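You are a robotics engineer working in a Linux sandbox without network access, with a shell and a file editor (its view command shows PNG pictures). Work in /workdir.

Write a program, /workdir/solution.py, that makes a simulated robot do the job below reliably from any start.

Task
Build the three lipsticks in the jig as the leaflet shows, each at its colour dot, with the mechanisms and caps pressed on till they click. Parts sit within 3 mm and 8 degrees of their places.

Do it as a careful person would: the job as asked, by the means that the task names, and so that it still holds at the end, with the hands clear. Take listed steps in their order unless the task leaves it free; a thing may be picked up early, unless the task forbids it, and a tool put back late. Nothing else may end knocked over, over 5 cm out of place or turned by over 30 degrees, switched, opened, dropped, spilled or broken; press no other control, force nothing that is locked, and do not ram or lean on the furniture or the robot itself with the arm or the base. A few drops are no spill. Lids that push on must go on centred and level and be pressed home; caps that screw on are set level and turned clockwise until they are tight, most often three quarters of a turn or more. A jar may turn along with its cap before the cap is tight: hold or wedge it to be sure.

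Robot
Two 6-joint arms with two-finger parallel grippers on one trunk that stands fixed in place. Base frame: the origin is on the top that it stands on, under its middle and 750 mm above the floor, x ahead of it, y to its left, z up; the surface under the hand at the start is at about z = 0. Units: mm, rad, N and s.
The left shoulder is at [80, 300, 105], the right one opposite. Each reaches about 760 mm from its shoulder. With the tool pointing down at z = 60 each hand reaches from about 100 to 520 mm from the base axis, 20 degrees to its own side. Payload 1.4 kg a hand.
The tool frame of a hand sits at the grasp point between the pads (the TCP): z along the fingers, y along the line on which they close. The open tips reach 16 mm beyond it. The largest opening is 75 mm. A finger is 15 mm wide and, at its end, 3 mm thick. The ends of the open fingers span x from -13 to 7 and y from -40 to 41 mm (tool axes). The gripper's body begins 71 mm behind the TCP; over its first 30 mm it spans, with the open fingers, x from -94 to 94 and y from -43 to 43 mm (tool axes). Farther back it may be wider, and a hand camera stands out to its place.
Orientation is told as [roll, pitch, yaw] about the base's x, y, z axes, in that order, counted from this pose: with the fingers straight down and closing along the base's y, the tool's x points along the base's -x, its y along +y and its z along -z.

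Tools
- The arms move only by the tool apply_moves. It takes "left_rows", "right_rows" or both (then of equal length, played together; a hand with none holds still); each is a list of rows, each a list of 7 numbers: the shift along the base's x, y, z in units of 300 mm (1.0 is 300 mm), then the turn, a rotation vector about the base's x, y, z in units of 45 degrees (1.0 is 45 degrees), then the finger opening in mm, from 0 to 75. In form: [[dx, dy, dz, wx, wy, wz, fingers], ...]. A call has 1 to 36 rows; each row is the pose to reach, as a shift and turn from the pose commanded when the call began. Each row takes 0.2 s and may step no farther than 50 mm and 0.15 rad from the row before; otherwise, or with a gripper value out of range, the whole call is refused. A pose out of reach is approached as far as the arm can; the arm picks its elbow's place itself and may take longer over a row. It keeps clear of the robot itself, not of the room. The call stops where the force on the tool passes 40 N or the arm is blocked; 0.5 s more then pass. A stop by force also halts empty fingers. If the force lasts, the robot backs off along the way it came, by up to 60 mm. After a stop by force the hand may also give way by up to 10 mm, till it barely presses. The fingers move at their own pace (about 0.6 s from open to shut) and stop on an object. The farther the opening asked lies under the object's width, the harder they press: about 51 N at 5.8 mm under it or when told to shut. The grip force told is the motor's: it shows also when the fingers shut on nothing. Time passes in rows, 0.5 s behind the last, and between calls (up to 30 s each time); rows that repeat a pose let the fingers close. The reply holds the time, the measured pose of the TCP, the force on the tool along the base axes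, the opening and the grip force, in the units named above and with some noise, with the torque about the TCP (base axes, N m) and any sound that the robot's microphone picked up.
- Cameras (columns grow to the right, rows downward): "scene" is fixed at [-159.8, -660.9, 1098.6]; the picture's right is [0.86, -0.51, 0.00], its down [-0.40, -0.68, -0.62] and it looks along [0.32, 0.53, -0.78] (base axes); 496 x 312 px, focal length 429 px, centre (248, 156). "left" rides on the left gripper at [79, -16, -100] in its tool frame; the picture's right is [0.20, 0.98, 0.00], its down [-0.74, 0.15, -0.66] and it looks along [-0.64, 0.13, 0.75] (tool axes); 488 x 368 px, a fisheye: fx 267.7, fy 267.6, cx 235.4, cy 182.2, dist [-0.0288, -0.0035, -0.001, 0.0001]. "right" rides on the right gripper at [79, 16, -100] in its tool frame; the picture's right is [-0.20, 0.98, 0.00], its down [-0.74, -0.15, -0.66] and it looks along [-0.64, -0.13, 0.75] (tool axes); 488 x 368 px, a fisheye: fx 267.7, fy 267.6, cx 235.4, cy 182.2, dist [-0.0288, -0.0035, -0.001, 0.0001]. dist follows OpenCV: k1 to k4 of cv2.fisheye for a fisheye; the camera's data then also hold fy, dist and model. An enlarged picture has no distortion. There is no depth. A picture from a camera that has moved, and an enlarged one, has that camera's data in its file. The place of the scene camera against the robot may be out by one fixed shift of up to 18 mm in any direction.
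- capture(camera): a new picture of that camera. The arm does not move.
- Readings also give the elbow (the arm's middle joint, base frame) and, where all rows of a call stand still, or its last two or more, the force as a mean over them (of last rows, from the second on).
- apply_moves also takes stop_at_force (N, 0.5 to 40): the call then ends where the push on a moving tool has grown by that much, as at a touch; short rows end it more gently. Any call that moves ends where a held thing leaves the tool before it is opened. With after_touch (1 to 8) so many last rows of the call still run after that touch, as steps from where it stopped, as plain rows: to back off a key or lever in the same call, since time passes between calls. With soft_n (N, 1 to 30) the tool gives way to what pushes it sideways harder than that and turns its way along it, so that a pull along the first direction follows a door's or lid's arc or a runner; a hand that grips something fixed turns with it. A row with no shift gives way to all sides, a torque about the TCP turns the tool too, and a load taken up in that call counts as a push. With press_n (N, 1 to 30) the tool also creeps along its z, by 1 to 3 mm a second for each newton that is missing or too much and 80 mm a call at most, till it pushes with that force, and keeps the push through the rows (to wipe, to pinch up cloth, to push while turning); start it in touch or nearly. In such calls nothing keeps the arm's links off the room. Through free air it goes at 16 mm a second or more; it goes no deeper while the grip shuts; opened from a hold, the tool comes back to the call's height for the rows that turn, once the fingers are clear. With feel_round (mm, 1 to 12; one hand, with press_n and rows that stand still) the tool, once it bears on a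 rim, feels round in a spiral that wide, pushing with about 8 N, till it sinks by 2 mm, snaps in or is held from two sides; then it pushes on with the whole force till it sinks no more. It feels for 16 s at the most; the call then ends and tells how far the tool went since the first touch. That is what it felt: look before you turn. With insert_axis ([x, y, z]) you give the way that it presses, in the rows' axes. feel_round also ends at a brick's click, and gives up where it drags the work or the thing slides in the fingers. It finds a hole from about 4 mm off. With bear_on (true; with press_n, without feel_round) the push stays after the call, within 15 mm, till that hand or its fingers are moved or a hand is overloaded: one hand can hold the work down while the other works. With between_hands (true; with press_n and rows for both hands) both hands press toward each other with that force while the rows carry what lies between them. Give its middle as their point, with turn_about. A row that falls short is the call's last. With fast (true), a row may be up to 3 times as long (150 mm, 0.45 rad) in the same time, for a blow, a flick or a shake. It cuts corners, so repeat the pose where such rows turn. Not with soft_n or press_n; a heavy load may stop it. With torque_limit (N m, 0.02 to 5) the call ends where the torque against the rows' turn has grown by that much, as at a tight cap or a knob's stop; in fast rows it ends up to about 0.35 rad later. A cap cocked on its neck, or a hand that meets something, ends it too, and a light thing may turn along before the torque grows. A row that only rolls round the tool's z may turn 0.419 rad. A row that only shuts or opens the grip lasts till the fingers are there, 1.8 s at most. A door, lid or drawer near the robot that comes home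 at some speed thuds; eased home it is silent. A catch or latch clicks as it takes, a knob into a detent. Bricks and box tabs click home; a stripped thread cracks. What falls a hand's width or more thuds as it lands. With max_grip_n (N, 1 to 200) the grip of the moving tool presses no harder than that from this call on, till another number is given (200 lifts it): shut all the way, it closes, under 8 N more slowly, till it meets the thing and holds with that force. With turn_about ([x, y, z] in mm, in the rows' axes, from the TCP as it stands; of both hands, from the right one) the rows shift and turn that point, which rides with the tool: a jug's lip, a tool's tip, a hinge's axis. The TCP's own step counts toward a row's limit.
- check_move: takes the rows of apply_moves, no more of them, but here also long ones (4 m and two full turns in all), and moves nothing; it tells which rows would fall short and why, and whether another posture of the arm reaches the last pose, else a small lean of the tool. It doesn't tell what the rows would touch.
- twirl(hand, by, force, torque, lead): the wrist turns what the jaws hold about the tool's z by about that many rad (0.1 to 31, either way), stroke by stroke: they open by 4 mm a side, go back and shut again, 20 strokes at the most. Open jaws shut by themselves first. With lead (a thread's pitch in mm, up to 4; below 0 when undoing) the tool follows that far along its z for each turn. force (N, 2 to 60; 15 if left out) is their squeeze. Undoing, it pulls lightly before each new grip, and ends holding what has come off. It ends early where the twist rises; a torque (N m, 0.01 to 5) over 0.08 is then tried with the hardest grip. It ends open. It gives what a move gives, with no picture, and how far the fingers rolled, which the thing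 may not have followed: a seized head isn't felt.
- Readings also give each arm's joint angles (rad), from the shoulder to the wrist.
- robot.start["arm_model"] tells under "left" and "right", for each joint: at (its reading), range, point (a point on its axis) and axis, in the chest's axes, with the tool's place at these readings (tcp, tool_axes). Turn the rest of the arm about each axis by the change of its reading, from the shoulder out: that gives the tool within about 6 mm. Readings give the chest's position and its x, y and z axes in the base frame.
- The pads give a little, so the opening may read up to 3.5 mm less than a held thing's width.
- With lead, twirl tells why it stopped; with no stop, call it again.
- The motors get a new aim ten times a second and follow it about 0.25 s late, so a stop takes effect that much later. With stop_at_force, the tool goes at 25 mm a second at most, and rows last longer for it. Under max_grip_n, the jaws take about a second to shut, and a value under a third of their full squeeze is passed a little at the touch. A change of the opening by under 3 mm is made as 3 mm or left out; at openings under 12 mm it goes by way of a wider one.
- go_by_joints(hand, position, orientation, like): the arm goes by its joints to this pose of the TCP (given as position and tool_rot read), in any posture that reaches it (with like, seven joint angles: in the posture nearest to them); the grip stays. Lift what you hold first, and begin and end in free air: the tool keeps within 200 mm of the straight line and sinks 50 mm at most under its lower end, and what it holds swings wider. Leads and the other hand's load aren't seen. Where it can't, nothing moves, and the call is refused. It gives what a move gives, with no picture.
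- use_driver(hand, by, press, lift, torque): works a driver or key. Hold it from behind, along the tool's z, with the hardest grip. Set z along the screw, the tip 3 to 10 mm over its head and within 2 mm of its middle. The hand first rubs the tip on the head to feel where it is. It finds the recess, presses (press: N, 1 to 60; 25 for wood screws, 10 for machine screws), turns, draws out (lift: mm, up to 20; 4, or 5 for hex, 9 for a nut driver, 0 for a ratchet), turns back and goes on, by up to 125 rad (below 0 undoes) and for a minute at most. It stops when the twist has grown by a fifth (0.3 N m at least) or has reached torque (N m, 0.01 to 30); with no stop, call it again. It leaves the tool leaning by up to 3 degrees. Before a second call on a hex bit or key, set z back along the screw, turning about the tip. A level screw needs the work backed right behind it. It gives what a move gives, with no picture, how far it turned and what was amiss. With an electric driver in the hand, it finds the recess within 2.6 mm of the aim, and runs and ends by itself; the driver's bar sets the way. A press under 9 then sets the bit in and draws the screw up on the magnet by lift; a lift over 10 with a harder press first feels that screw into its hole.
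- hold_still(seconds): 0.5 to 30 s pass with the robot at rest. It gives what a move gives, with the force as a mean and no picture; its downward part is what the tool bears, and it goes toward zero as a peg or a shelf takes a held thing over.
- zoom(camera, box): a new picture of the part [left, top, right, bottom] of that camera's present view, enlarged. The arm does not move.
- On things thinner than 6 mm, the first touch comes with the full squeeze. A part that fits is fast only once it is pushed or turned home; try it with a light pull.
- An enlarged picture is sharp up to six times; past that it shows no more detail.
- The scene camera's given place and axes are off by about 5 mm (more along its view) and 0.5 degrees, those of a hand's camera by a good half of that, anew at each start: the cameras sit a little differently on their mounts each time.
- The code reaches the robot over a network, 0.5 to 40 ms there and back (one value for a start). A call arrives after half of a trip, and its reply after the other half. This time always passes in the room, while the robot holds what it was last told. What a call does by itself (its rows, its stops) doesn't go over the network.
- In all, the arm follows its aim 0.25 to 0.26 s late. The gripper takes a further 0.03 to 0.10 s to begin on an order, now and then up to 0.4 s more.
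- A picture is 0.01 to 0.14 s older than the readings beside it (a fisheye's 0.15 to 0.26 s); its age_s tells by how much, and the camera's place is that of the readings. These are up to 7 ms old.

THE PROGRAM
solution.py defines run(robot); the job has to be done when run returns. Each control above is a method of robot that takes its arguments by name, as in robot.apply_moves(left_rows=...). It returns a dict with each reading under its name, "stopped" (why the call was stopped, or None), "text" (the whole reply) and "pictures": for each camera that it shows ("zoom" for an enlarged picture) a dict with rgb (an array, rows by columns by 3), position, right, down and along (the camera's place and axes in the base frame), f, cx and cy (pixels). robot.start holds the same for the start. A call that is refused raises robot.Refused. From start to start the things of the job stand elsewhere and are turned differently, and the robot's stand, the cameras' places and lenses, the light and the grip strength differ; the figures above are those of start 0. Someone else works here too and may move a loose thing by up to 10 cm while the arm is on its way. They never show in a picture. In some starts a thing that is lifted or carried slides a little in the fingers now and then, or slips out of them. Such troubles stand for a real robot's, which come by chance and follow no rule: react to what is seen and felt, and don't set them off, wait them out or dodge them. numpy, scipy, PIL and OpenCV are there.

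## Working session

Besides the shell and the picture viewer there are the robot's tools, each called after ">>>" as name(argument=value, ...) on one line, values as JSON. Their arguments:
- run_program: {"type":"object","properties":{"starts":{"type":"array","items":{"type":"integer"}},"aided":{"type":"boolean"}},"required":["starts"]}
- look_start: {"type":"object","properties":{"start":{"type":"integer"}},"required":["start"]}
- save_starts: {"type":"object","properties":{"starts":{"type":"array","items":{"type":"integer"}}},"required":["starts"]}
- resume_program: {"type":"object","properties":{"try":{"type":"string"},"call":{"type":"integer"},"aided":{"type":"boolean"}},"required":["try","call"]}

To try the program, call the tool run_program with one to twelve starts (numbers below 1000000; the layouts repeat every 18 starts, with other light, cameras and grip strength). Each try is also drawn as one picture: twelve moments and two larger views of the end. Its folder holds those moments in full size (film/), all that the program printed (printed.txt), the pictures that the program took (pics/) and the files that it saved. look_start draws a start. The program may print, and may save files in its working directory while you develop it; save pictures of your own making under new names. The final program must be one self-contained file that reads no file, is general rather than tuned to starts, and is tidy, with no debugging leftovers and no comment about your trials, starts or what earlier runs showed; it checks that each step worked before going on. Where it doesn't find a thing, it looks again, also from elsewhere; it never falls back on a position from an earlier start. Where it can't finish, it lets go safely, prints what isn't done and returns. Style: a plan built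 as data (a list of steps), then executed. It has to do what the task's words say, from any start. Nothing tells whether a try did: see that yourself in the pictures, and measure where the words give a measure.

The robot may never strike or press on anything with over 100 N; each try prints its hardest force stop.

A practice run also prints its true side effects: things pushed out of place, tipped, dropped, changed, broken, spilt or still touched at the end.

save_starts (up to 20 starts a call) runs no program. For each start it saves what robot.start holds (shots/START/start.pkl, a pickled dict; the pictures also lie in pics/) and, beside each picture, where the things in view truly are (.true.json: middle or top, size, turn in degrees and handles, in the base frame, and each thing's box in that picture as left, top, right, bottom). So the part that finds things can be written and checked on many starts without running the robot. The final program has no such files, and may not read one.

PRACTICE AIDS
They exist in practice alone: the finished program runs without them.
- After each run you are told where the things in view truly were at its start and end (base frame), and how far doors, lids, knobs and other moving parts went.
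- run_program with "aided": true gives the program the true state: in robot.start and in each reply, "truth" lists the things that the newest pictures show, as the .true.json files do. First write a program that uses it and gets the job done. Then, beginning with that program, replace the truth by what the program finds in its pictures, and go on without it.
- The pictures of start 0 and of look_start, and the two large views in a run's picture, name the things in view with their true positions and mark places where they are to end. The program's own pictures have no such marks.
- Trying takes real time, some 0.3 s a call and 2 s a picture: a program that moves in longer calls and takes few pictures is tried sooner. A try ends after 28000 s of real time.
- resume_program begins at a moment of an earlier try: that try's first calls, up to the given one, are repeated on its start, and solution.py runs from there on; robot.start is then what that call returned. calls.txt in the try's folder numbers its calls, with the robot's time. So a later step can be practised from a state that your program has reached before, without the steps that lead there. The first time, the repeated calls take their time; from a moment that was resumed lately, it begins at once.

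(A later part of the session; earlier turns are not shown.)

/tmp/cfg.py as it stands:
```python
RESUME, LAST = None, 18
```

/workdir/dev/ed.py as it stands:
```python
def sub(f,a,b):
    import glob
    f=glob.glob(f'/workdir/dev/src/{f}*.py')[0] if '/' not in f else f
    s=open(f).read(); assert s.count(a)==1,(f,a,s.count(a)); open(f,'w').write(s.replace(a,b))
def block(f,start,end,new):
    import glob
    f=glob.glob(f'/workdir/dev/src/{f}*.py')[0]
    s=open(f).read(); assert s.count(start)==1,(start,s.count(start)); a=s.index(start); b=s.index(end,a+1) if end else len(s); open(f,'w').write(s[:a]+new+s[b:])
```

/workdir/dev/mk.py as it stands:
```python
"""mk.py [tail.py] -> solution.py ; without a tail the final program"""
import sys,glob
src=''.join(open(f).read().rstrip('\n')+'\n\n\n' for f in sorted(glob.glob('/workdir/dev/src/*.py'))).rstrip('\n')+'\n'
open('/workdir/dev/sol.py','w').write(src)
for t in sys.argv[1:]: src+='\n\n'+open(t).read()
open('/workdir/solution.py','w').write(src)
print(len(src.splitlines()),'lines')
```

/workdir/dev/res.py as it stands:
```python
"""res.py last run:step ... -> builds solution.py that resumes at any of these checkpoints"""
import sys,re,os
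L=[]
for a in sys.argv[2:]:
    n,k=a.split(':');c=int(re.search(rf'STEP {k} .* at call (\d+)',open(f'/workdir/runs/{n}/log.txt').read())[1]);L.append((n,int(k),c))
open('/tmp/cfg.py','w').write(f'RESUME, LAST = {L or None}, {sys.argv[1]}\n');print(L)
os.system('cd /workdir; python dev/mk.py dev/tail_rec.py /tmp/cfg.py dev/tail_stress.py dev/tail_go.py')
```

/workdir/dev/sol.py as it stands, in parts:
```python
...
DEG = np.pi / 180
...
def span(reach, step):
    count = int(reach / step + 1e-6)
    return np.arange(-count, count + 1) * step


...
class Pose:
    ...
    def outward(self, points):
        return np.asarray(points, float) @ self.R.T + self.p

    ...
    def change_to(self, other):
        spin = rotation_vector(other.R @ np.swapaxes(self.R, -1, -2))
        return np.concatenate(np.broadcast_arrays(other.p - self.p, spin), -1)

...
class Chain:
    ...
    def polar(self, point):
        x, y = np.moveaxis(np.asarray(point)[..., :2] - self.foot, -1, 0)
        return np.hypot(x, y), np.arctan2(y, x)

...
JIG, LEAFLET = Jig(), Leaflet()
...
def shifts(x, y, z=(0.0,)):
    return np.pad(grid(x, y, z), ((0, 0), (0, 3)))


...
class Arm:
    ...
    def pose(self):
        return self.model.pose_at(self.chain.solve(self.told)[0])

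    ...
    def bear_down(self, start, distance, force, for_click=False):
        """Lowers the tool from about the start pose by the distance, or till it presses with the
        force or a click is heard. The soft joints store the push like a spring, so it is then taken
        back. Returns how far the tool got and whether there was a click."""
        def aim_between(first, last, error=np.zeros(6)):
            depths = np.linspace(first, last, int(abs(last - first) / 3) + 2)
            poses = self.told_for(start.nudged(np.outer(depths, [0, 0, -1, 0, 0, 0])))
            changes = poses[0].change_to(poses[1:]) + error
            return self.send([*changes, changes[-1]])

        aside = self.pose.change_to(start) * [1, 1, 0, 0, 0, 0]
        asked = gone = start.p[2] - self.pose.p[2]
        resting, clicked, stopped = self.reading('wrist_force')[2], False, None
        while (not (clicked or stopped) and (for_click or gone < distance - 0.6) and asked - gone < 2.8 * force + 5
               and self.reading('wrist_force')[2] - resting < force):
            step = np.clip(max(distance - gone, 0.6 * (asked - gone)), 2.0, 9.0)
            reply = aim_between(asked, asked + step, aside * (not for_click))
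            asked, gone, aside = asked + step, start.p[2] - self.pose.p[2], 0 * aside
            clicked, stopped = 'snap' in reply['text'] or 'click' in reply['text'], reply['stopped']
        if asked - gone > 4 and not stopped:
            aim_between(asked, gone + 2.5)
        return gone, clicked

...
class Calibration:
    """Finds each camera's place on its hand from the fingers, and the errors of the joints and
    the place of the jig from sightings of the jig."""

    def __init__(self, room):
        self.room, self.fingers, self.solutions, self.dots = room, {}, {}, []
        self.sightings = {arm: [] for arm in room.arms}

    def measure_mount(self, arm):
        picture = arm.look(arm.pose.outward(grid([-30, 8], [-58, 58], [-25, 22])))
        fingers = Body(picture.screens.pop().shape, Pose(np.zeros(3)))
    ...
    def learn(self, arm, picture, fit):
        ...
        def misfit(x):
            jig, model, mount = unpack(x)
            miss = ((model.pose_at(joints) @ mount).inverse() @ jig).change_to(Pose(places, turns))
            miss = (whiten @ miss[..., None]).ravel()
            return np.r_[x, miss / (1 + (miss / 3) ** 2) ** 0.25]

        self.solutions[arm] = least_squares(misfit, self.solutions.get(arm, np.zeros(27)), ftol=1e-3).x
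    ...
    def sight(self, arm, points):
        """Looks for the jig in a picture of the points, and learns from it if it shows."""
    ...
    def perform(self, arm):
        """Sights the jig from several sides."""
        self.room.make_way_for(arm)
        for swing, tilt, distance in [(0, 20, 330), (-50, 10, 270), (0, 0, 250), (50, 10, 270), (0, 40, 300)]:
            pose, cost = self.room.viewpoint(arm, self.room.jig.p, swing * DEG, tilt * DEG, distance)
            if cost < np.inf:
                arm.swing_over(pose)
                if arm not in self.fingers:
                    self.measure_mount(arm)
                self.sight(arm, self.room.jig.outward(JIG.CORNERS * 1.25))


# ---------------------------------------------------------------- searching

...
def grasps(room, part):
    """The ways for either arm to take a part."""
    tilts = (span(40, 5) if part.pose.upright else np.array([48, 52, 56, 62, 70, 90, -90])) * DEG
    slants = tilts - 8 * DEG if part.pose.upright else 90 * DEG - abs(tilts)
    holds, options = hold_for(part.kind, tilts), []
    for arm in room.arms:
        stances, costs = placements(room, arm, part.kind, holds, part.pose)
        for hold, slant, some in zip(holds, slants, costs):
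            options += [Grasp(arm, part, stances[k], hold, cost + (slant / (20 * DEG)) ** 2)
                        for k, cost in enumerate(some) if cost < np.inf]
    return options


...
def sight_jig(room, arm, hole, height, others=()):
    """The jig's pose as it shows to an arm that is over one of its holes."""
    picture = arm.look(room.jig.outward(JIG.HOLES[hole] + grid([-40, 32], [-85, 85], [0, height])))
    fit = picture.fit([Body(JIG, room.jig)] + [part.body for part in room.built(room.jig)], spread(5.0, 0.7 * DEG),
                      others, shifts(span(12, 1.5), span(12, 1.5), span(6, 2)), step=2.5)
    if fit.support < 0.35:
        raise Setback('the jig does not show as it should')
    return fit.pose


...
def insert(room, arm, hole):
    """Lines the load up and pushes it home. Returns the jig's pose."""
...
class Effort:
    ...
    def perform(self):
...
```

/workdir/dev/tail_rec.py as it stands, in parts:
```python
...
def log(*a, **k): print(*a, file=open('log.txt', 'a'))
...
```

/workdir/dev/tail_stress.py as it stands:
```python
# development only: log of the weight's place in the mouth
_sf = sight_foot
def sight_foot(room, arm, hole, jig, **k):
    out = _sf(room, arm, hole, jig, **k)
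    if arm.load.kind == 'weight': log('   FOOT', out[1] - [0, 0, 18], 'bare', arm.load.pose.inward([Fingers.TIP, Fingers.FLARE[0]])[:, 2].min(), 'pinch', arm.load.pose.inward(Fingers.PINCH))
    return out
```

```bash
cd /workdir; rm -rf dev/src_ctx8a; cp -r dev/src dev/src_ctx8a; grep -h "find_on_stack" runs/041_*/log.txt | python -c "
import sys,re,numpy as np,collections
R=collections.defaultdict(list)
for l in sys.stdin:
    m=re.search(r'find_on_stack (\w+) sup ([\d.]+).*?moved \[(.*?)\]',l); R[m[1]].append((float(m[2]),float(m[3].split()[2])))
for k,v in R.items():
    v=np.array(v);print(k,len(v),'sup',np.sort(v[:,0])[:4],'z',np.sort(v[:,1])[[0,1,-2,-1]])"; grep -H "SETBACK" runs/041_*/log.txt | grep -v "still not"; grep -h "^STEP" runs/041_start214/log.txt | sed 's/.*kind=//' | awk '{print $1,$NF}' | tr '\n' ' '; for d in runs/041_*; do echo -n "$(grep -c snap $d/texts.txt) "; done; grep -h -i "heard" runs/041_*/texts.txt | sort | uniq -c | sort -rn | head
```

```text
base 36 sup [0.77 0.78 0.78 0.79] z [-0.47 -0.39  0.49  0.92]
weight 37 sup [0.4  0.4  0.48 0.59] z [-1.68 -1.23  2.22  2.72]
mechanism 36 sup [0.71 0.73 0.73 0.74] z [-2.17 -1.85  0.71  0.78]
bullet 36 sup [0.57 0.62 0.65 0.66] z [-1.78 -0.88  0.81  1.99]
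collar 36 sup [0.43 0.45 0.47 0.47] z [-1.3  -0.52  2.42  2.73]
cap 36 sup [0.69 0.7  0.73 0.73] z [-3.53 -1.33  1.31  1.74]
runs/041_start211/log.txt:  SETBACK the teal base is not where it was seen call 221
runs/041_start211/log.txt:  SETBACK the teal base is not where it was seen call 226
runs/041_start214/log.txt:  SETBACK the red base does not go home call 110
runs/041_start215/log.txt:  SETBACK the red bullet does not go home call 495
'base', 82 'base', 129 'base', 158 'weight', 192 'weight', 230 'weight', 262 'mechanism', 301 'mechanism', 340 'mechanism', 379 'bullet', 416 'bullet', 449 'bullet', 478 'collar', 993 'collar', 1027 'collar', 1062 'cap', 1096 'cap', 1139 'cap', 1178 6 6 6 6 6 6 6 6 6 6 6 6      72 heard: snap
```

```bash
cd /workdir; awk '/^STEP 0 /,/^STEP 1 /' runs/041_start214/log.txt | grep -v measure_load | cut -c1-170 | sed -n '12,42p'; echo; awk '/^STEP 10 /,/^STEP 11 /' runs/041_start215/log.txt | grep -v measure_load | cut -c1-170 | grep -B14 -A2 "does not go home"
```

```text
  #100 l x2 ask [ 5.09 -9.03 -9.6 ] got [ 4.05 -9.43 -9.71] F [ 1.2 -0.1  0.4] w 23.0   
  #101 l x2 ask [ 0.66  0.07 -5.9 ] got [ 0.55 -0.19 -3.86] F [0.1 0.4 0. ] w 23.0   
    v35 fit_stack Jig sup 0.88 n 42 px/mm 7.4 moved [-0.42 -0.35 -0.09] [ 0.1   0.09 -0.05] sd [0.1  0.02 0.18]
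  #103 l x2 ask [ 0.06 -0.04 -6.15] got [ 0.11 -0.08 -6.37] F [ 0.   0.8 -0.1] w 23.0   
    v36 fit_stack Jig sup 0.88 n 42 px/mm 7.9 moved [-0.03  0.03  0.21] [0.05 0.06 0.01] sd [0.1  0.03 0.17]
  #105 l x2 ask [ 0.05  0.02 -2.61] got [-0.16  0.32 -2.69] F [-0.1 -0.4  0.8] w 23.0   
    v37 fit_stack Jig sup 0.93 n 41 px/mm 8.1 moved [0.22 0.23 0.09] [0.04 0.05 0.04] sd [0.1  0.03 0.17]
  #107 l x5 ask [-0.05  0.13 -9.03] got [ 1.28 -0.8  -5.46] F [0.2 1.8 2.8] w 23.0   
  #108 l x5 ask [-0.13 -0.04 -9.04] got [ 0.01  0.1  -0.4 ] F [-0.2  1.1 10.6] w 23.0   
  #109 l x5 ask [0.13 0.05 9.68] got [-1.26  0.3  -2.59] F [-0.9  0.   0. ] w 23.0   
  #110 l x3 ask [ 0.32  0.6  14.55] got [-0.47 -0.34 11.58] F [ 0.   0.1 -1.1] w 23.0   
  SETBACK the red base does not go home call 110
  #111 l x3 ask [0. 0. 0.] got [0.1 0.  0. ] F [ 0.6 -0.4 -0.3] w 23.0   
  #114 l x3 ask [-7.08  8.84  0.37] got [-6.25  7.47  1.96] F [ 1.7 -0.5  0.3] w 23.0   
    v39 sight_jig Jig sup 0.95 n 192 px/mm 2.4 moved [ 6.75 -9.32  0.57] [-0.07  0.05 -0.26] sd [0.08 0.05 0.15]
  #118 l x2 ask [  8.92  -9.91 -11.75] got [  7.88 -10.42 -12.61] F [0.4 0.2 0.4] w 23.0   
  #119 l x2 ask [ 0.69  0.14 -5.13] got [ 1.88 -0.7  -5.7 ] F [ 0.4  1.4 -0.2] w 23.0   
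    v40 fit_stack Jig sup 0.88 n 44 px/mm 7.5 moved [-0.78 -0.76  0.04] [ 0.18  0.07 -0.2 ] sd [0.1  0.02 0.17]
  #121 l x2 ask [-0.74  0.03 -5.85] got [-0.05 -0.08 -3.96] F [0.1 0.  0.6] w 23.0   
    v41 fit_stack Jig sup 0.90 n 42 px/mm 7.8 moved [0.12 0.05 0.31] [ 0.08  0.04 -0.  ] sd [0.1  0.03 0.17]
  #123 l x2 ask [-0.58  0.11 -2.32] got [ 0.23  0.   -2.03] F [-0.6  0.4  0.1] w 23.0   
    v42 fit_stack Jig sup 0.92 n 43 px/mm 8.0 moved [-0.02 -0.22 -0.43] [0.03 0.05 0.03] sd [0.1  0.03 0.17]
  #125 l x5 ask [-0.79  0.26 -9.03] got [-0.97  0.76 -9.27] F [-1.1 -0.3 -0.6] w 23.0   
  #126 l x4 ask [-0.1  -0.03 -6.92] got [ 0.5  -0.27 -6.87] F [0.  0.1 0.4] w 23.0   
  #127 l x3 ask [0. 0. 0.] got [-0.2  -0.34 -0.49] F [-0.3  0.2  0.6] w 42.0   
  #128 l x5 ask [ 0.65  0.22 45.17] got [-0.96 -0.73 43.8 ] F [ 0.4  0.3 -0.2] w 42.0   
    v43 fit_stack Jig sup 0.96 n 48 px/mm 9.9 moved [-0.36  0.62  0.23] [0.   0.07 0.02] sd [0.1  0.03 0.18]
    v43 find_on_stack base sup 0.89 n 208 px/mm 8.9 moved [ 0.44 -0.16 -0.22] [ 0.08 -0.48 -0.  ] sd [0.13 0.05 0.12]
  SETBACK the red base is still not in its place call 129
STEP 1 Step(kind='base', colour='black', dot='black') at call 129

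  SETBACK the red bullet is still not in its place call 477
  #482 l x2 ask [ 1.04 -1.8  -0.15] got [ 1.31 -2.42  0.23] F [-0.5  1.1 -0.7] w 10.1   
    v149 sight_jig Jig sup 0.66 n 1155 px/mm 2.1 moved [-1.69 -3.69 -0.39] [0.2  0.58 1.62] sd [0.08 0.09 0.12]
  #485 l x2 ask [ -1.13  -3.94 -10.75] got [-0.34 -4.13 -9.16] F [0.1 0.5 0.3] w 10.1   
  #486 l x2 ask [-0.55  0.08 -7.68] got [-0.6   0.57 -8.09] F [ 0.8  0.5 -0.3] w 10.1   
    v150 fit_stack base sup 0.93 n 172 px/mm 5.4 moved [-0.09  0.73  0.58] [-0.03 -0.3  -0.  ] sd [0.09 0.11 0.07]
  #488 l x2 ask [-0.79  0.39 -6.55] got [-0.93  0.19 -8.25] F [-0.2  0.4  0.6] w 10.1   
    v151 fit_stack base sup 0.94 n 129 px/mm 6.1 moved [-0.21 -0.15 -0.08] [-0.02 -0.2  -0.  ] sd [0.08 0.09 0.07]
  #490 l x5 ask [-0.76 -0.31 -9.05] got [ 3.03 -5.35 -1.21] F [-0.5 -0.2  1.7] w 10.1   
  #491 l x5 ask [-0.11 -0.19 -9.06] got [ 1.96 -3.59 -1.49] F [ 0.6 -0.6  2.2] w 10.1   
  #492 l x5 ask [-0.11 -0.19 -9.06] got [ 1.96 -3.27 -1.88] F [-0.4  0.2  3.2] w 10.1   
  #493 l x5 ask [-0.12 -0.18 -9.07] got [ 2.66 -2.76 -1.76] F [-0.1  0.   5.1] w 10.1   
  #494 l x11 ask [ 0.34  0.56 27.36] got [-10.04  14.97  -1.81] F [ 0.5 -0.2  0. ] w 10.1   
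  #495 l x3 ask [-0.08  0.24 14.25] got [ 0.   -0.15  9.93] F [-0.5 -0.1 -0.2] w 10.1   
  SETBACK the red bullet does not go home call 495
  #496 l x3 ask [0. 0. 0.] got [0. 0. 0.] F [ 0.   0.3 -0.4] w 10.1   
  #497 l x3 ask [ 0.22  0.47 19.76] got [-0.05 -0.27 21.05] F [ 0.1  0.2 -0.8] w 10.1   
```

```bash
cd /workdir; python - <<'EOF'
import re
t=open('runs/041_start215/texts.txt').read()
B={int(b.split()[0]):b for b in re.split(r'^#(?=\d+ )',t,flags=re.M)[1:]}
print(B[490])
for k in (486,488,490,491,492,493,494,495):
    b=B[k]
    print(k,*[re.search(rf'{s}_{n}: (\[.*\])',b)[1] for s in ('right',) for n in ('position','tool_rot','joint angles','moment','elbow')])
t=open('runs/041_start214/texts.txt').read()
B={int(b.split()[0]):b for b in re.split(r'^#(?=\d+ )',t,flags=re.M)[1:]}
import collections
print(collections.Counter((b.split()[1],re.sub(r'[\d.]+','N',b.split('\n')[1])[:150]) for k,b in B.items() if 440<k<1000 and 'check_move' in b).most_common(5))
EOF
awk '/^STEP 11 /,/^STEP 13 /' runs/041_start214/log.txt | grep -E "PICK|STEP|SETB"; grep -E "PICK" runs/041_start215/log.txt | sed -n '10,12p'
```

```text
490 apply_moves []
clock: 709.3
left_position: [280.1, -64.0, 117.5]
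left_tool_rot: [-0.072, -0.763, -0.991]
left_wrist_force: [-0.5, -0.2, 1.7]
left_moment: [0.0, -0.05, -0.03]
left_width: 10.1
left_grasp_force: 54.4
left_joint angles: [1.002, 0.089, 0.0, 1.909, 0.382, 1.506, 0.007]
left_elbow: [83.1, 263.0, 368.2]
right_position: [248.3, -383.2, 416.8]
right_tool_rot: [0.075, -1.204, -0.466]
right_wrist_force: [0.7, -0.7, 0.2]
right_moment: [-0.02, 0.02, 0.0]
right_width: 29.2
right_grasp_force: 0.0
right_joint angles: [-0.496, -0.59, 0.0, 1.346, 1.182, 1.47, -0.01]
right_elbow: [-52.1, -240.2, 324.0]
left joints allow a turn about the tool's z of: [2.094, -2.094]
chest position: [-0.1, -0.0, 104.9]
chest axes: [[1.0, 0.0, 0.0], [0.0, 1.0, 0.0], [0.0, 0.0, 1.0]]
head pan, tilt: [-0.141, 0.794]

486 [248.3, -383.3, 416.8] [0.075, -1.204, -0.466] [-0.496, -0.59, 0.0, 1.346, 1.182, 1.47, -0.01] [-0.03, -0.05, 0.0] [-52.1, -240.2, 324.0]
488 [248.3, -383.3, 416.8] [0.075, -1.204, -0.466] [-0.496, -0.59, 0.0, 1.346, 1.182, 1.47, -0.01] [-0.01, 0.0, 0.01] [-52.1, -240.2, 324.0]
490 [248.3, -383.2, 416.8] [0.075, -1.204, -0.466] [-0.496, -0.59, 0.0, 1.346, 1.182, 1.47, -0.01] [-0.02, 0.02, 0.0] [-52.1, -240.2, 324.0]
491 [248.3, -383.2, 416.8] [0.075, -1.204, -0.466] [-0.496, -0.59, 0.0, 1.346, 1.182, 1.47, -0.01] [-0.02, -0.02, -0.03] [-52.1, -240.2, 324.0]
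492 [248.4, -383.2, 416.9] [0.075, -1.206, -0.466] [-0.496, -0.59, 0.0, 1.346, 1.182, 1.47, -0.01] [0.02, 0.0, -0.05] [-52.1, -240.2, 324.0]
493 [248.4, -383.2, 416.9] [0.075, -1.206, -0.466] [-0.496, -0.59, 0.0, 1.346, 1.182, 1.47, -0.01] [-0.01, 0.0, -0.01] [-52.1, -240.2, 324.0]
494 [248.4, -383.2, 416.9] [0.075, -1.206, -0.466] [-0.496, -0.59, 0.0, 1.346, 1.182, 1.47, -0.01] [0.0, 0.01, -0.03] [-52.1, -240.2, 324.0]
495 [248.4, -383.2, 416.9] [0.075, -1.206, -0.466] [-0.496, -0.59, 0.0, 1.346, 1.182, 1.47, -0.01] [0.0, 0.01, 0.01] [-52.1, -240.2, 324.0]
[(('check_move', "left hand would fall short: row N, N, N (row N: the arm would meet the robot's body; short by N mm and N rad; no clear posture reaches the last pose f"), 424), (('check_move', "left hand would fall short: row N, N (row N: the arm would meet the robot's body; short by N mm and N rad; another posture of the arm reaches the last"), 20), (('check_move', 'right hand would fall short: row N, N, N, N (row N: the arm would meet the other arm; short by N mm and N rad; no clear posture reaches the last pose '), 11), (('check_move', "left hand would fall short: row N (row N: the arm would meet the robot's body; short by N mm and N rad; no clear posture reaches the last pose from he"), 7), (('check_move', 'right hand would fall short: row N, N, N (row N: the arm would meet the other arm; short by N mm and N rad; no clear posture reaches the last pose fro'), 6)]
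STEP 11 Step(kind='bullet', colour='purple', dot='teal') at call 478
  PICK purple bullet [133. 270.  -1.] left tilt -30 swing 11 cost 15.6 call 965
  SETBACK the purple bullet is still not in its place call 975
  SETBACK the purple bullet is still not in its place call 993
STEP 12 Step(kind='collar', colour='', dot='red') at call 993
  PICK collar [222. 482.   5.] left tilt 15 swing 2 cost 0.2 call 994
  SETBACK the collar is still not in its place call 1005
  SETBACK the collar is still not in its place call 1027
STEP 13 Step(kind='collar', colour='', dot='black') at call 1027
  PICK pink bullet [ 502. -353.    1.] right tilt 20 swing -13 cost 3.5 call 432
  PICK red bullet [611. 182.  -2.] left tilt 40 swing -49 cost 9.0 call 463
  PICK purple bullet [186. -17.  -1.] right tilt 10 swing 4 cost 0.2 call 525
```

```bash
cd /workdir; cat > dev/stat3.py <<'EOF'
import sys,re,glob,numpy as np,collections
np.set_printoptions(suppress=True,precision=1,linewidth=200,floatmode='fixed',sign=' ')
drift=collections.defaultdict(list)
for d in sorted(sum((glob.glob(f'/workdir/runs/{r}_*') for r in sys.argv[1:]),[])):
    side=None;J=collections.defaultdict(list);mv=None
    for l in open(d+'/log.txt'):
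        m=re.search(r"^STEP \d+ Step\(kind='(\w+)'",l)
        if m: kind=m[1]
        m=re.search(r'#\d+ (\w) x(\d+) ask \[(.*?)\] got \[(.*?)\]',l)
        if m:
            side=m[1];ask=np.array(m[3].split(),float)
            if mv is not None:
                if ask[2]<-1.5: mv.append(np.array(m[4].split(),float))
                else:
                    if len(mv): c=np.cumsum(mv,0);drift[kind].append((np.linalg.norm(c[:,:2],axis=1).max(),d[-3:]))
                    mv=None
        if 'fit_stack' in l: mv=[]
        m=re.search(r'sight_jig Jig sup ([\d.]+).*?moved \[(.*?)\]',l)
        if m: J[side].append(np.array(m[2].split(),float))
    print(d[-8:],*[f'{s} n{len(v)} mean{np.mean(v,0)} max{np.abs(v).max(0)}' for s,v in sorted(J.items())])
for k,v in drift.items(): v.sort();print(k,len(v),'median %.1f'%v[len(v)//2][0],[(round(float(a),1),b) for a,b in v[-5:]])
EOF
python dev/stat3.py 040 041
```

```text
0_start0 l n9 mean[ 1.1  2.2  0.4] max[ 2.3  2.5  0.9] r n9 mean[-0.7  0.8  0.1] max[ 1.6  1.4  1.1]
0_start1 l n18 mean[-5.5 -4.1  0.2] max[ 6.9  4.9  1.5]
0_start3 l n12 mean[-0.1 -0.4  0.1] max[ 0.7  1.1  0.7] r n8 mean[-0.2  0.1 -0.1] max[ 1.3  1.1  0.7]
0_start4 l n8 mean[-2.3  1.8  0.3] max[ 3.7  2.2  1.4] r n11 mean[-0.7  0.5  0.4] max[ 1.8  0.9  1.3]
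0_start6 l n7 mean[-3.3 -0.9  0.2] max[ 4.1  1.3  1.2] r n11 mean[-0.2  1.1  0.1] max[ 0.9  2.0  0.9]
0_start7 l n9 mean[ 0.3 -1.2  0.0] max[ 1.2  2.0  0.3] r n9 mean[-0.4  0.4  0.3] max[ 1.1  0.8  0.7]
start200 l n6 mean[ 1.2 -1.5  0.3] max[ 2.2  1.9  0.8] r n12 mean[-0.1  0.2  0.6] max[ 0.7  1.0  1.1]
start203 l n7 mean[-0.7  0.1  0.3] max[ 1.0  0.4  0.8] r n12 mean[-0.9  1.0  0.4] max[ 1.5  1.9  1.1]
start206 l n10 mean[-2.1 -1.6 -0.1] max[ 3.1  2.2  0.7] r n8 mean[-0.8  0.7  0.0] max[ 1.4  1.1  0.5]
start207 l n10 mean[ 2.0 -7.2 -0.0] max[ 3.4  7.9  1.5] r n8 mean[-1.1  0.1 -0.4] max[ 1.5  1.5  2.0]
start208 l n10 mean[ 0.9  1.3  0.3] max[ 1.3  2.1  1.1] r n8 mean[-0.4  0.2  0.3] max[ 1.1  1.0  0.8]
start209 l n9 mean[-2.4 -5.2  0.0] max[ 3.1  5.8  1.1] r n9 mean[-0.0  0.4  0.1] max[ 0.3  0.9  0.7]
start210 l n18 mean[-1.6 -6.1  0.2] max[ 2.5  6.7  0.9]
start211 r n18 mean[-1.0 -0.6  0.4] max[ 1.5  1.5  1.2]
start212 l n9 mean[-4.2 -0.9 -0.2] max[ 4.6  1.5  0.7] r n9 mean[-0.2  0.7  0.5] max[ 0.8  1.1  1.0]
start213 l n7 mean[-3.0 -2.4 -0.3] max[ 3.7  3.2  1.6] r n11 mean[-0.1  1.1  0.7] max[ 1.0  1.6  1.4]
start214 l n19 mean[  6.0 -10.1   0.7] max[  7.1  10.8   1.8]
start215 l n9 mean[-1.2 -3.7 -0.2] max[ 1.7  4.4  1.3] r n10 mean[-0.6  0.2 -0.0] max[ 1.5  1.0  1.1]
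base 70 median 1.3 [(5.0, 'rt4'), (5.7, '208'), (15.6, '215'), (22.5, '200'), (25.7, 'rt4')]
mechanism 55 median 1.4 [(3.0, 'rt7'), (3.1, '208'), (3.4, '212'), (3.5, '214'), (5.1, 'rt3')]
bullet 88 median 1.6 [(8.1, '215'), (13.8, '209'), (17.8, '215'), (30.1, '212'), (41.2, 'rt1')]
collar 69 median 1.6 [(3.9, '213'), (4.3, '211'), (4.7, '203'), (4.7, '200'), (5.9, '212')]
cap 55 median 1.7 [(2.4, '212'), (2.5, 'rt3'), (2.9, 'rt4'), (3.0, '215'), (3.2, 'rt3')]
weight 2 median 5.4 [(3.4, '214'), (5.4, '208')]
```

```bash
cd /workdir; sed -i "s/        if 'fit_stack' in l: mv=\[\]/        if 'fit_stack' in l: mv=[]\n        if 'find_on_stack' in l or 'STEP' in l: mv=None/; s/if ask\[2\]<-1.5: mv/if ask[2]<-1.5 and int(m[2])>2: mv/" dev/stat3.py; python dev/stat3.py 040 041 032 | tail -6; awk '/^STEP 10 /,/^STEP 11 /' runs/041_start215/log.txt | grep -v measure_load | cut -c1-150 | tail -32
```

```text
base 64 median 1.1 [(1.9, '207'), (1.9, '214'), (2.0, '208'), (2.1, '213'), (2.2, '200')]
weight 38 median 1.0 [(1.8, '213'), (2.0, 'rt4'), (2.0, 'rt3'), (2.1, '213'), (2.2, '203')]
mechanism 64 median 1.0 [(1.8, 'rt7'), (2.2, '203'), (2.3, 'rt7'), (2.3, '203'), (5.1, 'rt3')]
bullet 64 median 1.1 [(2.2, 'rt6'), (2.5, '200'), (2.6, 'rt0'), (2.7, 't13'), (17.8, '215')]
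collar 63 median 1.5 [(2.6, '212'), (2.7, '213'), (2.7, 'rt7'), (2.8, '211'), (3.2, '208')]
cap 64 median 1.5 [(2.3, 'rt0'), (2.3, 'rt6'), (2.4, '203'), (2.5, 'rt3'), (3.2, 'rt3')]
  #493 l x5 ask [-0.12 -0.18 -9.07] got [ 2.66 -2.76 -1.76] F [-0.1  0.   5.1] w 10.1   
  #494 l x11 ask [ 0.34  0.56 27.36] got [-10.04  14.97  -1.81] F [ 0.5 -0.2  0. ] w 10.1   
  #495 l x3 ask [-0.08  0.24 14.25] got [ 0.   -0.15  9.93] F [-0.5 -0.1 -0.2] w 10.1   
  SETBACK the red bullet does not go home call 495
  #496 l x3 ask [0. 0. 0.] got [0. 0. 0.] F [ 0.   0.3 -0.4] w 10.1   
  #497 l x3 ask [ 0.22  0.47 19.76] got [-0.05 -0.27 21.05] F [ 0.1  0.2 -0.8] w 10.1   
  #499 l x3 ask [1.69 4.74 2.06] got [0.99 3.67 3.98] F [ 0.2  0.3 -0.2] w 10.1   
  #500 l x2 ask [ 0.69  1.04 -1.84] got [ 1.01  1.08 -1.84] F [ 0.5 -0.8 -0.3] w 10.1   
    v153 sight_jig Jig sup 0.69 n 1150 px/mm 2.1 moved [-0.86 -3.07 -0.26] [0.13 0.17 1.69] sd [0.08 0.09 0.11]
  #503 l x2 ask [ -0.78  -4.18 -10.07] got [ 0.17 -1.96 -8.51] F [-0.9  3.  -0.9] w 10.1   
  #504 l x2 ask [-0.62 -1.38 -7.63] got [-0.84 -2.39 -5.85] F [-1.   0.3  0.2] w 10.1   
    v154 fit_stack base sup 0.94 n 173 px/mm 5.3 moved [-1.87 -0.1   0.52] [-0.03 -0.13 -0.  ] sd [0.09 0.11 0.07]
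  #506 l x2 ask [-1.58  0.22 -6.7 ] got [-1.01  0.56 -7.47] F [0.2 0.2 0.3] w 10.1   
    v155 fit_stack base sup 0.91 n 151 px/mm 5.9 moved [-0.17 -0.02 -0.07] [-0.03 -0.06 -0.  ] sd [0.08 0.1  0.06]
  #508 l x2 ask [ 0.19  0.41 17.11] got [-0.42 -0.11 12.14] F [-0.4  2.4 -1.6] w 10.1   
  #509 l x2 ask [-1.38  0.18 -0.14] got [-1.2  -0.29  2.55] F [ 0.1 -0.8  0. ] w 10.1   
  #510 l x2 ask [-0.25  0.14 -8.67] got [-0.61  0.58 -7.87] F [-0.2  0.2  0.4] w 10.1   
    v156 fit_stack base sup 0.95 n 172 px/mm 5.4 moved [0.64 0.27 0.13] [-0.02 -0.02 -0.  ] sd [0.09 0.11 0.07]
  #512 l x2 ask [ 0.58 -0.02 -6.51] got [ 0.8   0.23 -6.01] F [-1.1  1.6  0.5] w 10.1   
    v157 fit_stack base sup 0.93 n 166 px/mm 5.9 moved [ 0.5   0.97 -1.29] [-0.    0.17  0.  ] sd [0.09 0.1  0.06]
  #514 l x2 ask [ 0.6   0.55 -3.39] got [ 0.52  0.05 -2.27] F [ 0.   0.3 -0.1] w 10.1   
    v158 fit_stack base sup 0.94 n 140 px/mm 5.9 moved [-0.74 -0.95  0.69] [-0.03  0.    0.  ] sd [0.08 0.09 0.06]
  #516 l x5 ask [-0.4  -0.32 -9.05] got [-0.9   0.69 -8.85] F [-0.3  0.4  0.6] w 10.1   
  #517 l x5 ask [-0.11 -0.19 -9.06] got [  0.83   0.11 -10.13] F [ 0.  -1.2  0.1] w 10.1   
  #518 l x3 ask [-0.05 -0.09 -4.36] got [-0.26 -0.82 -3.69] F [0.7 0.2 0.2] w 10.1   
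  #519 l x2 ask [-0.03 -0.04 -2.01] got [ 0.51 -0.07 -1.29] F [-0.6 -0.2  0.7] w 10.1   
  #520 l x3 ask [0. 0. 0.] got [-0.19 -0.27 -1.09] F [-0.8  0.1 -0.3] w 30.1   
  #521 l x5 ask [ 0.53  1.01 45.23] got [-0.35  0.88 40.  ] F [ 0.7 -0.5 -0.2] w 30.1   
    v159 fit_stack base sup 0.88 n 275 px/mm 6.2 moved [ 0.88 -0.1   0.7 ] [ 0.04 -0.13 -0.  ] sd [0.05 0.06 0.08]
    v159 find_on_stack bullet sup 0.67 n 37 px/mm 6.4 moved [ 0.7  -0.56  0.25] [0.7  0.61 0.  ] sd [0.28 0.36 0.21]
  SETBACK the red bullet is still not in its place call 522
STEP 11 Step(kind='bullet', colour='purple', dot='teal') at call 522
```

```bash
cd /workdir/dev; cat > /tmp/e.py <<'EOF'
import sys; sys.path.insert(0,'/workdir/dev')
from ed import *
sub('55','''    the place of the jig from sightings of the jig."""''','''    the place of the jig from sightings of the jig. The second arm is made to agree with the first."""''')
sub('55','''        self.sightings = {arm: [] for arm in room.arms}
''','''        self.sightings, self.agreed = {arm: [] for arm in room.arms}, None
''')
sub('55','''            return np.r_[x, miss / (1 + (miss / 3) ** 2) ** 0.25]
''','''            discord = self.agreed.change_to(jig)[[0, 1, 5]] / [1.0, 1.0, 0.3 * DEG] if self.agreed else []
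            return np.r_[x, discord, miss / (1 + (miss / 3) ** 2) ** 0.25]
''')
sub('55','''                self.sight(arm, self.room.jig.outward(JIG.CORNERS * 1.25))
''','''                self.sight(arm, self.room.jig.outward(JIG.CORNERS * 1.25))
        if len(self.sightings[arm]) > 2:
            self.agreed = self.room.jig
''')
sub('80','''    for arm in room.arms:
        calibration.perform(arm)
''','''    for arm in sorted(room.arms, key=lambda arm: arm.chain.polar(room.jig.p)[0]):
        calibration.perform(arm)
''')
sub('70','shifts(span(12, 1.5), span(12, 1.5), span(6, 2))','shifts(span(15, 1.5), span(15, 1.5), span(6, 2))')
sub('40','''        """Lowers the tool from about the start pose by the distance, or till it presses with the
        force or a click is heard. The soft joints store the push like a spring, so it is then taken
        back. Returns how far the tool got and whether there was a click."""''','''        """Lowers the tool from about the start pose by the distance, or till it presses with the
        force, skids aside or a click is heard. The soft joints store the push like a spring, so it is
        then taken back. Returns how far the tool got and whether there was a click."""''')
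sub('40','''            clicked, stopped = 'snap' in reply['text'] or 'click' in reply['text'], reply['stopped']
''','''            clicked, stopped = 'snap' in reply['text'] or 'click' in reply['text'], reply['stopped']
            if not for_click and np.linalg.norm((self.pose.p - start.p)[:2]) > 5:
                break
''')
EOF
python /tmp/e.py; python mk.py; grep -n "x\[0\]" src/55*
```

```text
1744 lines
32:            jig = Pose([fit.pose.p[0] + 50 * x[0], fit.pose.p[1] + 50 * x[1], JIG.TOP], turn(UP * x[2]))
```

```bash
cd /workdir; python dev/res.py 18
```

```text
1876 lines
[]
```

>>> run_program(starts=[217,222,225,228,229,232])

```text
start 217: the program ran to its end; ended at 818 s after 821 calls; force stops 0; side effects: none; picture: runs/042_start217/film.png
truly, at the start (base frame, mm): red lipstick base middle [183.0, 500.0, 19.0], turned -73.0 degrees; steel weight middle [133.0, 25.0, 10.0], turned -77.0 degrees; pink dummy bullet middle [380.0, 346.0, 20.0], turned -35.0 degrees; gold collar middle [240.0, 517.0, 9.0], turned -73.0 degrees; black lipstick base middle [199.0, 446.0, 19.0], turned -73.0 degrees; steel weight middle [146.0, -30.0, 10.0], turned -77.0 degrees; teal lipstick base middle [167.0, 554.0, 19.0], turned -73.0 degrees; steel weight middle [158.0, -84.0, 10.0], turned -77.0 degrees; purple dummy bullet middle [336.0, 321.0, 20.0], turned -60.0 degrees; gold collar middle [217.0, -71.0, 9.0], turned -77.0 degrees; silver mechanism middle [250.0, 52.0, 31.0], turned -77.0 degrees; red lipstick cap middle [314.0, 481.0, 24.0], turned -73.0 degrees; silver mechanism middle [263.0, -2.0, 31.0], turned -77.0 degrees; black lipstick cap middle [282.0, 588.0, 24.0], turned -73.0 degrees; silver mechanism middle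 [275.0, -57.0, 31.0], turned -77.0 degrees; teal lipstick cap middle [298.0, 534.0, 24.0], turned -73.0 degrees
truly, at the end (base frame, mm): red lipstick base middle [279.0, 296.0, 23.0], turned -143.0 degrees; pink dummy bullet middle [279.0, 296.0, 65.0], turned -54.0 degrees; gold collar middle [279.0, 230.0, 45.0], turned -145.0 degrees; black lipstick base middle [280.0, 230.0, 23.0], turned -130.0 degrees; teal lipstick base middle [280.0, 164.0, 23.0], turned -172.0 degrees; purple dummy bullet middle [279.0, 164.0, 65.0], turned -79.0 degrees; gold collar middle [279.0, 164.0, 45.0], turned -38.0 degrees; silver mechanism middle [279.0, 296.0, 51.0], turned -22.0 degrees; red lipstick cap middle [279.0, 296.0, 69.0], turned -104.0 degrees; black lipstick cap middle [280.0, 230.0, 69.0], turned -144.0 degrees; silver mechanism middle [280.0, 164.0, 51.0], turned -47.0 degrees; teal lipstick cap middle [280.0, 164.0, 69.0], turned -143.0 degrees; red nest middle [260.0, -308.0, 21.0], turned -90.0 degrees; bronze bush middle [322.0, -310.0, 24.0], turned -90.0 degrees; black punch middle [400.0, -435.0, 25.0], turned -90.0 degrees; yellow die spring middle [384.0, -252.0, 39.0], turned -90.0 degrees

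start 222: the program ran to its end; ended at 1019 s after 809 calls; force stops 0; side effects: none; picture: runs/042_start222/film.png
truly, at the start (base frame, mm): red lipstick base middle [209.0, 190.0, 19.0], turned -95.0 degrees; steel weight middle [289.0, -261.0, 10.0], turned -98.0 degrees; pink dummy bullet middle [333.0, -190.0, 20.0], turned -163.0 degrees; gold collar middle [268.0, 184.0, 9.0], turned -95.0 degrees; black lipstick base middle [203.0, 134.0, 19.0], turned -95.0 degrees; steel weight middle [282.0, -317.0, 10.0], turned -98.0 degrees; red dummy bullet middle [138.0, -63.0, 20.0], turned 18.0 degrees; gold collar middle [349.0, -269.0, 9.0], turned -98.0 degrees; teal lipstick base middle [214.0, 246.0, 19.0], turned -95.0 degrees; steel weight middle [275.0, -372.0, 10.0], turned -98.0 degrees; purple dummy bullet middle [410.0, 86.0, 20.0], turned 167.0 degrees; gold collar middle [334.0, -380.0, 9.0], turned -98.0 degrees; silver mechanism middle [408.0, -277.0, 31.0], turned -98.0 degrees; red lipstick cap middle [323.0, 123.0, 24.0], turned -95.0 degrees; silver mechanism middle [401.0, -332.0, 31.0], turned -98.0 degrees; black lipstick cap middle [333.0, 235.0, 24.0], turned -95.0 degrees
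truly, at the end (base frame, mm): gold collar middle [279.0, -136.0, 45.0], turned -124.0 degrees; teal lipstick base middle [279.0, -136.0, 23.0], turned -98.0 degrees; purple dummy bullet middle [279.0, -135.0, 65.0], turned 153.0 degrees; silver mechanism middle [279.0, -136.0, 51.0], turned -57.0 degrees; red lipstick cap middle [279.0, -5.0, 69.0], turned -116.0 degrees; black lipstick cap middle [279.0, -70.0, 69.0], turned -145.0 degrees; teal lipstick cap middle [279.0, -136.0, 69.0], turned -135.0 degrees; blue nest middle [260.0, -496.0, 21.0], turned -90.0 degrees; yellow die spring middle [384.0, -494.0, 39.0], turned -90.0 degrees; brass thumb nut middle [322.0, -494.0, 17.0], turned -90.0 degrees; blue parts tray middle [342.0, -325.0, 6.0], turned -98.0 degrees; yellow die spring middle [384.0, -552.0, 39.0], turned -90.0 degrees

start 225: the program ran to its end; ended at 860 s after 753 calls; force stops 0; side effects: none; picture: runs/042_start225/film.png
truly, at the start (base frame, mm): red lipstick base middle [275.0, 259.0, 19.0], turned -81.0 degrees; steel weight middle [238.0, -144.0, 10.0], turned -103.0 degrees; pink dummy bullet middle [183.0, 29.0, 20.0], turned 133.0 degrees; gold collar middle [334.0, 269.0, 9.0], turned -81.0 degrees; black lipstick base middle [284.0, 204.0, 19.0], turned -81.0 degrees; steel weight middle [225.0, -199.0, 10.0], turned -103.0 degrees; red dummy bullet middle [346.0, 117.0, 20.0], turned 168.0 degrees; gold collar middle [296.0, -158.0, 9.0], turned -103.0 degrees; teal lipstick base middle [266.0, 315.0, 19.0], turned -81.0 degrees; steel weight middle [213.0, -253.0, 10.0], turned -103.0 degrees; purple dummy bullet middle [171.0, 271.0, 20.0], turned -41.0 degrees; gold collar middle [271.0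, -267.0, 9.0], turned -103.0 degrees; silver mechanism middle [355.0, -171.0, 31.0], turned -103.0 degrees; red lipstick cap middle [402.0, 224.0, 24.0], turned -81.0 degrees; silver mechanism middle [342.0, -226.0, 31.0], turned -103.0 degrees; black lipstick cap middle [384.0, 334.0, 24.0], turned -81.0 degrees
truly, at the end (base frame, mm): red lipstick base middle [279.0, 96.0, 23.0], turned -118.0 degrees; gold collar middle [280.0, 96.0, 45.0], turned -109.0 degrees; black lipstick base middle [279.0, 30.0, 23.0], turned -110.0 degrees; red dummy bullet middle [279.0, 30.0, 65.0], turned 161.0 degrees; gold collar middle [279.0, -36.0, 45.0], turned -75.0 degrees; teal lipstick base middle [279.0, -36.0, 23.0], turned -135.0 degrees; silver mechanism middle [279.0, -36.0, 51.0], turned -75.0 degrees; red lipstick cap middle [279.0, 96.0, 69.0], turned -100.0 degrees; black lipstick cap middle [279.0, 30.0, 69.0], turned -140.0 degrees; teal lipstick cap middle [279.0, -36.0, 69.0], turned -139.0 degrees; blue nest middle [260.0, -396.0, 21.0], turned -90.0 degrees; yellow die spring middle [384.0, -394.0, 39.0], turned -90.0 degrees; brass thumb nut middle [322.0, -394.0, 17.0], turned -90.0 degrees; yellow die spring middle [384.0, -452.0, 39.0], turned -90.0 degrees; brass thumb nut middle [322.0, -452.0, 17.0], turned -90.0 degrees; red nest middle [260.0, -508.0, 21.0], turned -90.0 degrees
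[1 base] the black base is not under the fingers

start 228: the program ran to its end; ended at 806 s after 783 calls; force stops 0; side effects: none; picture: runs/042_start228/film.png
truly, at the start (base frame, mm): steel weight middle [190.0, 76.0, 10.0], turned -112.0 degrees; pink dummy bullet middle [153.0, 263.0, 20.0], turned -11.0 degrees; gold collar middle [206.0, 509.0, 9.0], turned -121.0 degrees; steel weight middle [169.0, 24.0, 10.0], turned -112.0 degrees; red dummy bullet middle [406.0, 396.0, 20.0], turned 135.0 degrees; gold collar middle [246.0, 54.0, 9.0], turned -112.0 degrees; steel weight middle [149.0, -28.0, 10.0], turned -112.0 degrees; purple dummy bullet middle [337.0, 204.0, 20.0], turned 75.0 degrees; gold collar middle [205.0, -50.0, 9.0], turned -112.0 degrees; silver mechanism middle [302.0, 32.0, 31.0], turned -112.0 degrees; red lipstick cap middle [229.0, 430.0, 24.0], turned -121.0 degrees; silver mechanism middle [281.0, -20.0, 31.0], turned -112.0 degrees; black lipstick cap middle [286.0, 526.0, 24.0], turned -121.0 degrees; silver mechanism middle [260.0, -72.0, 31.0], turned -112.0 degrees; teal lipstick cap middle [257.0, 478.0, 24.0], turned -121.0 degrees; yellow die spring middle [384.0, -252.0, 39.0], turned -90.0 degrees
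truly, at the end (base frame, mm): gold collar middle [279.0, 296.0, 45.0], turned 180.0 degrees; red dummy bullet middle [279.0, 230.0, 65.0], turned 99.0 degrees; teal lipstick base middle [280.0, 164.0, 23.0], turned 137.0 degrees; purple dummy bullet middle [279.0, 164.0, 65.0], turned 55.0 degrees; gold collar middle [280.0, 164.0, 45.0], turned -71.0 degrees; silver mechanism middle [280.0, 296.0, 51.0], turned -71.0 degrees; red lipstick cap middle [280.0, 296.0, 69.0], turned -160.0 degrees; black lipstick cap middle [280.0, 230.0, 69.0], turned -170.0 degrees; silver mechanism middle [280.0, 164.0, 51.0], turned -80.0 degrees; teal lipstick cap middle [280.0, 164.0, 69.0], turned 169.0 degrees; brass thumb nut middle [322.0, -252.0, 17.0], turned -90.0 degrees; white shell tray middle [206.0, 509.0, 6.0], turned -121.0 degrees; blue nest middle [260.0, -196.0, 21.0], turned -90.0 degrees; wooden peg board middle [320.0, -252.0, 14.0], turned -90.0 degrees

start 229: the program ran to its end; ended at 816 s after 730 calls; force stops 0; side effects: none; picture: runs/042_start229/film.png
truly, at the start (base frame, mm): red lipstick base middle [156.0, 40.0, 19.0], turned -66.0 degrees; steel weight middle [265.0, -358.0, 10.0], turned -90.0 degrees; pink dummy bullet middle [338.0, -213.0, 20.0], turned 34.0 degrees; gold collar middle [211.0, 65.0, 9.0], turned -66.0 degrees; black lipstick base middle [179.0, -11.0, 19.0], turned -66.0 degrees; steel weight middle [264.0, -414.0, 10.0], turned -90.0 degrees; red dummy bullet middle [194.0, -293.0, 20.0], turned 146.0 degrees; gold collar middle [325.0, -358.0, 9.0], turned -90.0 degrees; teal lipstick base middle [133.0, 91.0, 19.0], turned -66.0 degrees; steel weight middle [264.0, -470.0, 10.0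], turned -90.0 degrees; gold collar middle [324.0, -470.0, 9.0], turned -90.0 degrees; silver mechanism middle [385.0, -359.0, 31.0], turned -90.0 degrees; red lipstick cap middle [289.0, 38.0, 24.0], turned -66.0 degrees; silver mechanism middle [384.0, -415.0, 31.0], turned -90.0 degrees; black lipstick cap middle [243.0, 140.0, 24.0], turned -66.0 degrees; silver mechanism middle [384.0, -471.0, 31.0], turned -90.0 degrees
truly, at the end (base frame, mm): red lipstick base middle [279.0, -104.0, 23.0], turned -96.0 degrees; gold collar middle [280.0, -236.0, 45.0], turned -115.0 degrees; black lipstick base middle [279.0, -170.0, 23.0], turned -100.0 degrees; gold collar middle [280.0, -104.0, 45.0], turned -36.0 degrees; teal lipstick base middle [279.0, -236.0, 23.0], turned -127.0 degrees; gold collar middle [280.0, -169.0, 45.0], turned -38.0 degrees; red lipstick cap middle [279.0, -104.0, 69.0], turned -125.0 degrees; black lipstick cap middle [279.0, -170.0, 69.0], turned -105.0 degrees; silver mechanism middle [279.0, -236.0, 51.0], turned -39.0 degrees; teal lipstick cap middle [279.0, -236.0, 69.0], turned -105.0 degrees; blue parts tray middle [324.0, -414.0, 6.0], turned -90.0 degrees

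start 232: the program ran to its end; ended at 1528 s after 1024 calls; force stops 0; side effects: none; picture: runs/042_start232/film.png
truly, at the start (base frame, mm): red lipstick base middle [156.0, 475.0, 19.0], turned -79.0 degrees; pink dummy bullet middle [79.0, 3.0, 20.0], turned 38.0 degrees; gold collar middle [215.0, 486.0, 9.0], turned -79.0 degrees; black lipstick base middle [167.0, 420.0, 19.0], turned -79.0 degrees; steel weight middle [302.0, -19.0, 10.0], turned -97.0 degrees; gold collar middle [368.0, 28.0, 9.0], turned -97.0 degrees; teal lipstick base middle [146.0, 530.0, 19.0], turned -79.0 degrees; steel weight middle [294.0, -75.0, 10.0], turned -97.0 degrees; purple dummy bullet middle [133.0, 268.0, 20.0], turned 77.0 degrees; gold collar middle [354.0, -83.0, 9.0], turned -97.0 degrees; silver mechanism middle [428.0, 21.0, 31.0], turned -97.0 degrees; red lipstick cap middle [285.0, 442.0, 24.0], turned -79.0 degrees; silver mechanism middle [421.0, -35.0, 31.0], turned -97.0 degrees; black lipstick cap middle [264.0, 552.0, 24.0], turned -79.0 degrees; silver mechanism middle [413.0, -90.0, 31.0], turned -97.0 degrees; teal lipstick cap middle [274.0, 497.0, 24.0], turned -79.0 degrees
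truly, at the end (base frame, mm): red lipstick base middle [280.0, 296.0, 23.0], turned -160.0 degrees; gold collar middle [280.0, 296.0, 45.0], turned -141.0 degrees; black lipstick base middle [280.0, 230.0, 23.0], turned -168.0 degrees; gold collar middle [279.0, 230.0, 45.0], turned -78.0 degrees; teal lipstick base middle [279.0, 164.0, 23.0], turned 177.0 degrees; purple dummy bullet middle [195.0, 143.0, 6.0], turned -58.0 degrees; silver mechanism middle [280.0, 296.0, 51.0], turned -85.0 degrees; red lipstick cap middle [280.0, 296.0, 69.0], turned -101.0 degrees; silver mechanism middle [280.0, 230.0, 51.0], turned -67.0 degrees; black lipstick cap middle [280.0, 230.0, 69.0], turned -151.0 degrees; silver mechanism middle [279.0, 164.0, 51.0], turned -81.0 degrees; teal lipstick cap middle [274.0, 497.0, 24.0], turned -79.0 degrees; red nest middle [260.0, -308.0, 21.0], turned -90.0 degrees; bronze bush middle [322.0, -310.0, 24.0], turned -90.0 degrees; white shell tray middle [215.0, 486.0, 6.0], turned -79.0 degrees; black punch middle [400.0, -435.0, 25.0], turned -90.0 degrees
[1 base] the black base is not where it was seen
[5 weight] the weight does not go home
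[11 bullet] the left arm stays 9 mm short of its goal
[11 bullet] the left arm stays 11 mm short of its goal
[11 bullet] the left arm stays 13 mm short of its goal
[11 bullet] the left arm stays 12 mm short of its goal
[11 bullet] the purple bullet is not where it was seen
[11 bullet] the left arm stays 10 mm short of its goal
GAVE UP the left arm stays 11 mm short of its goal
```

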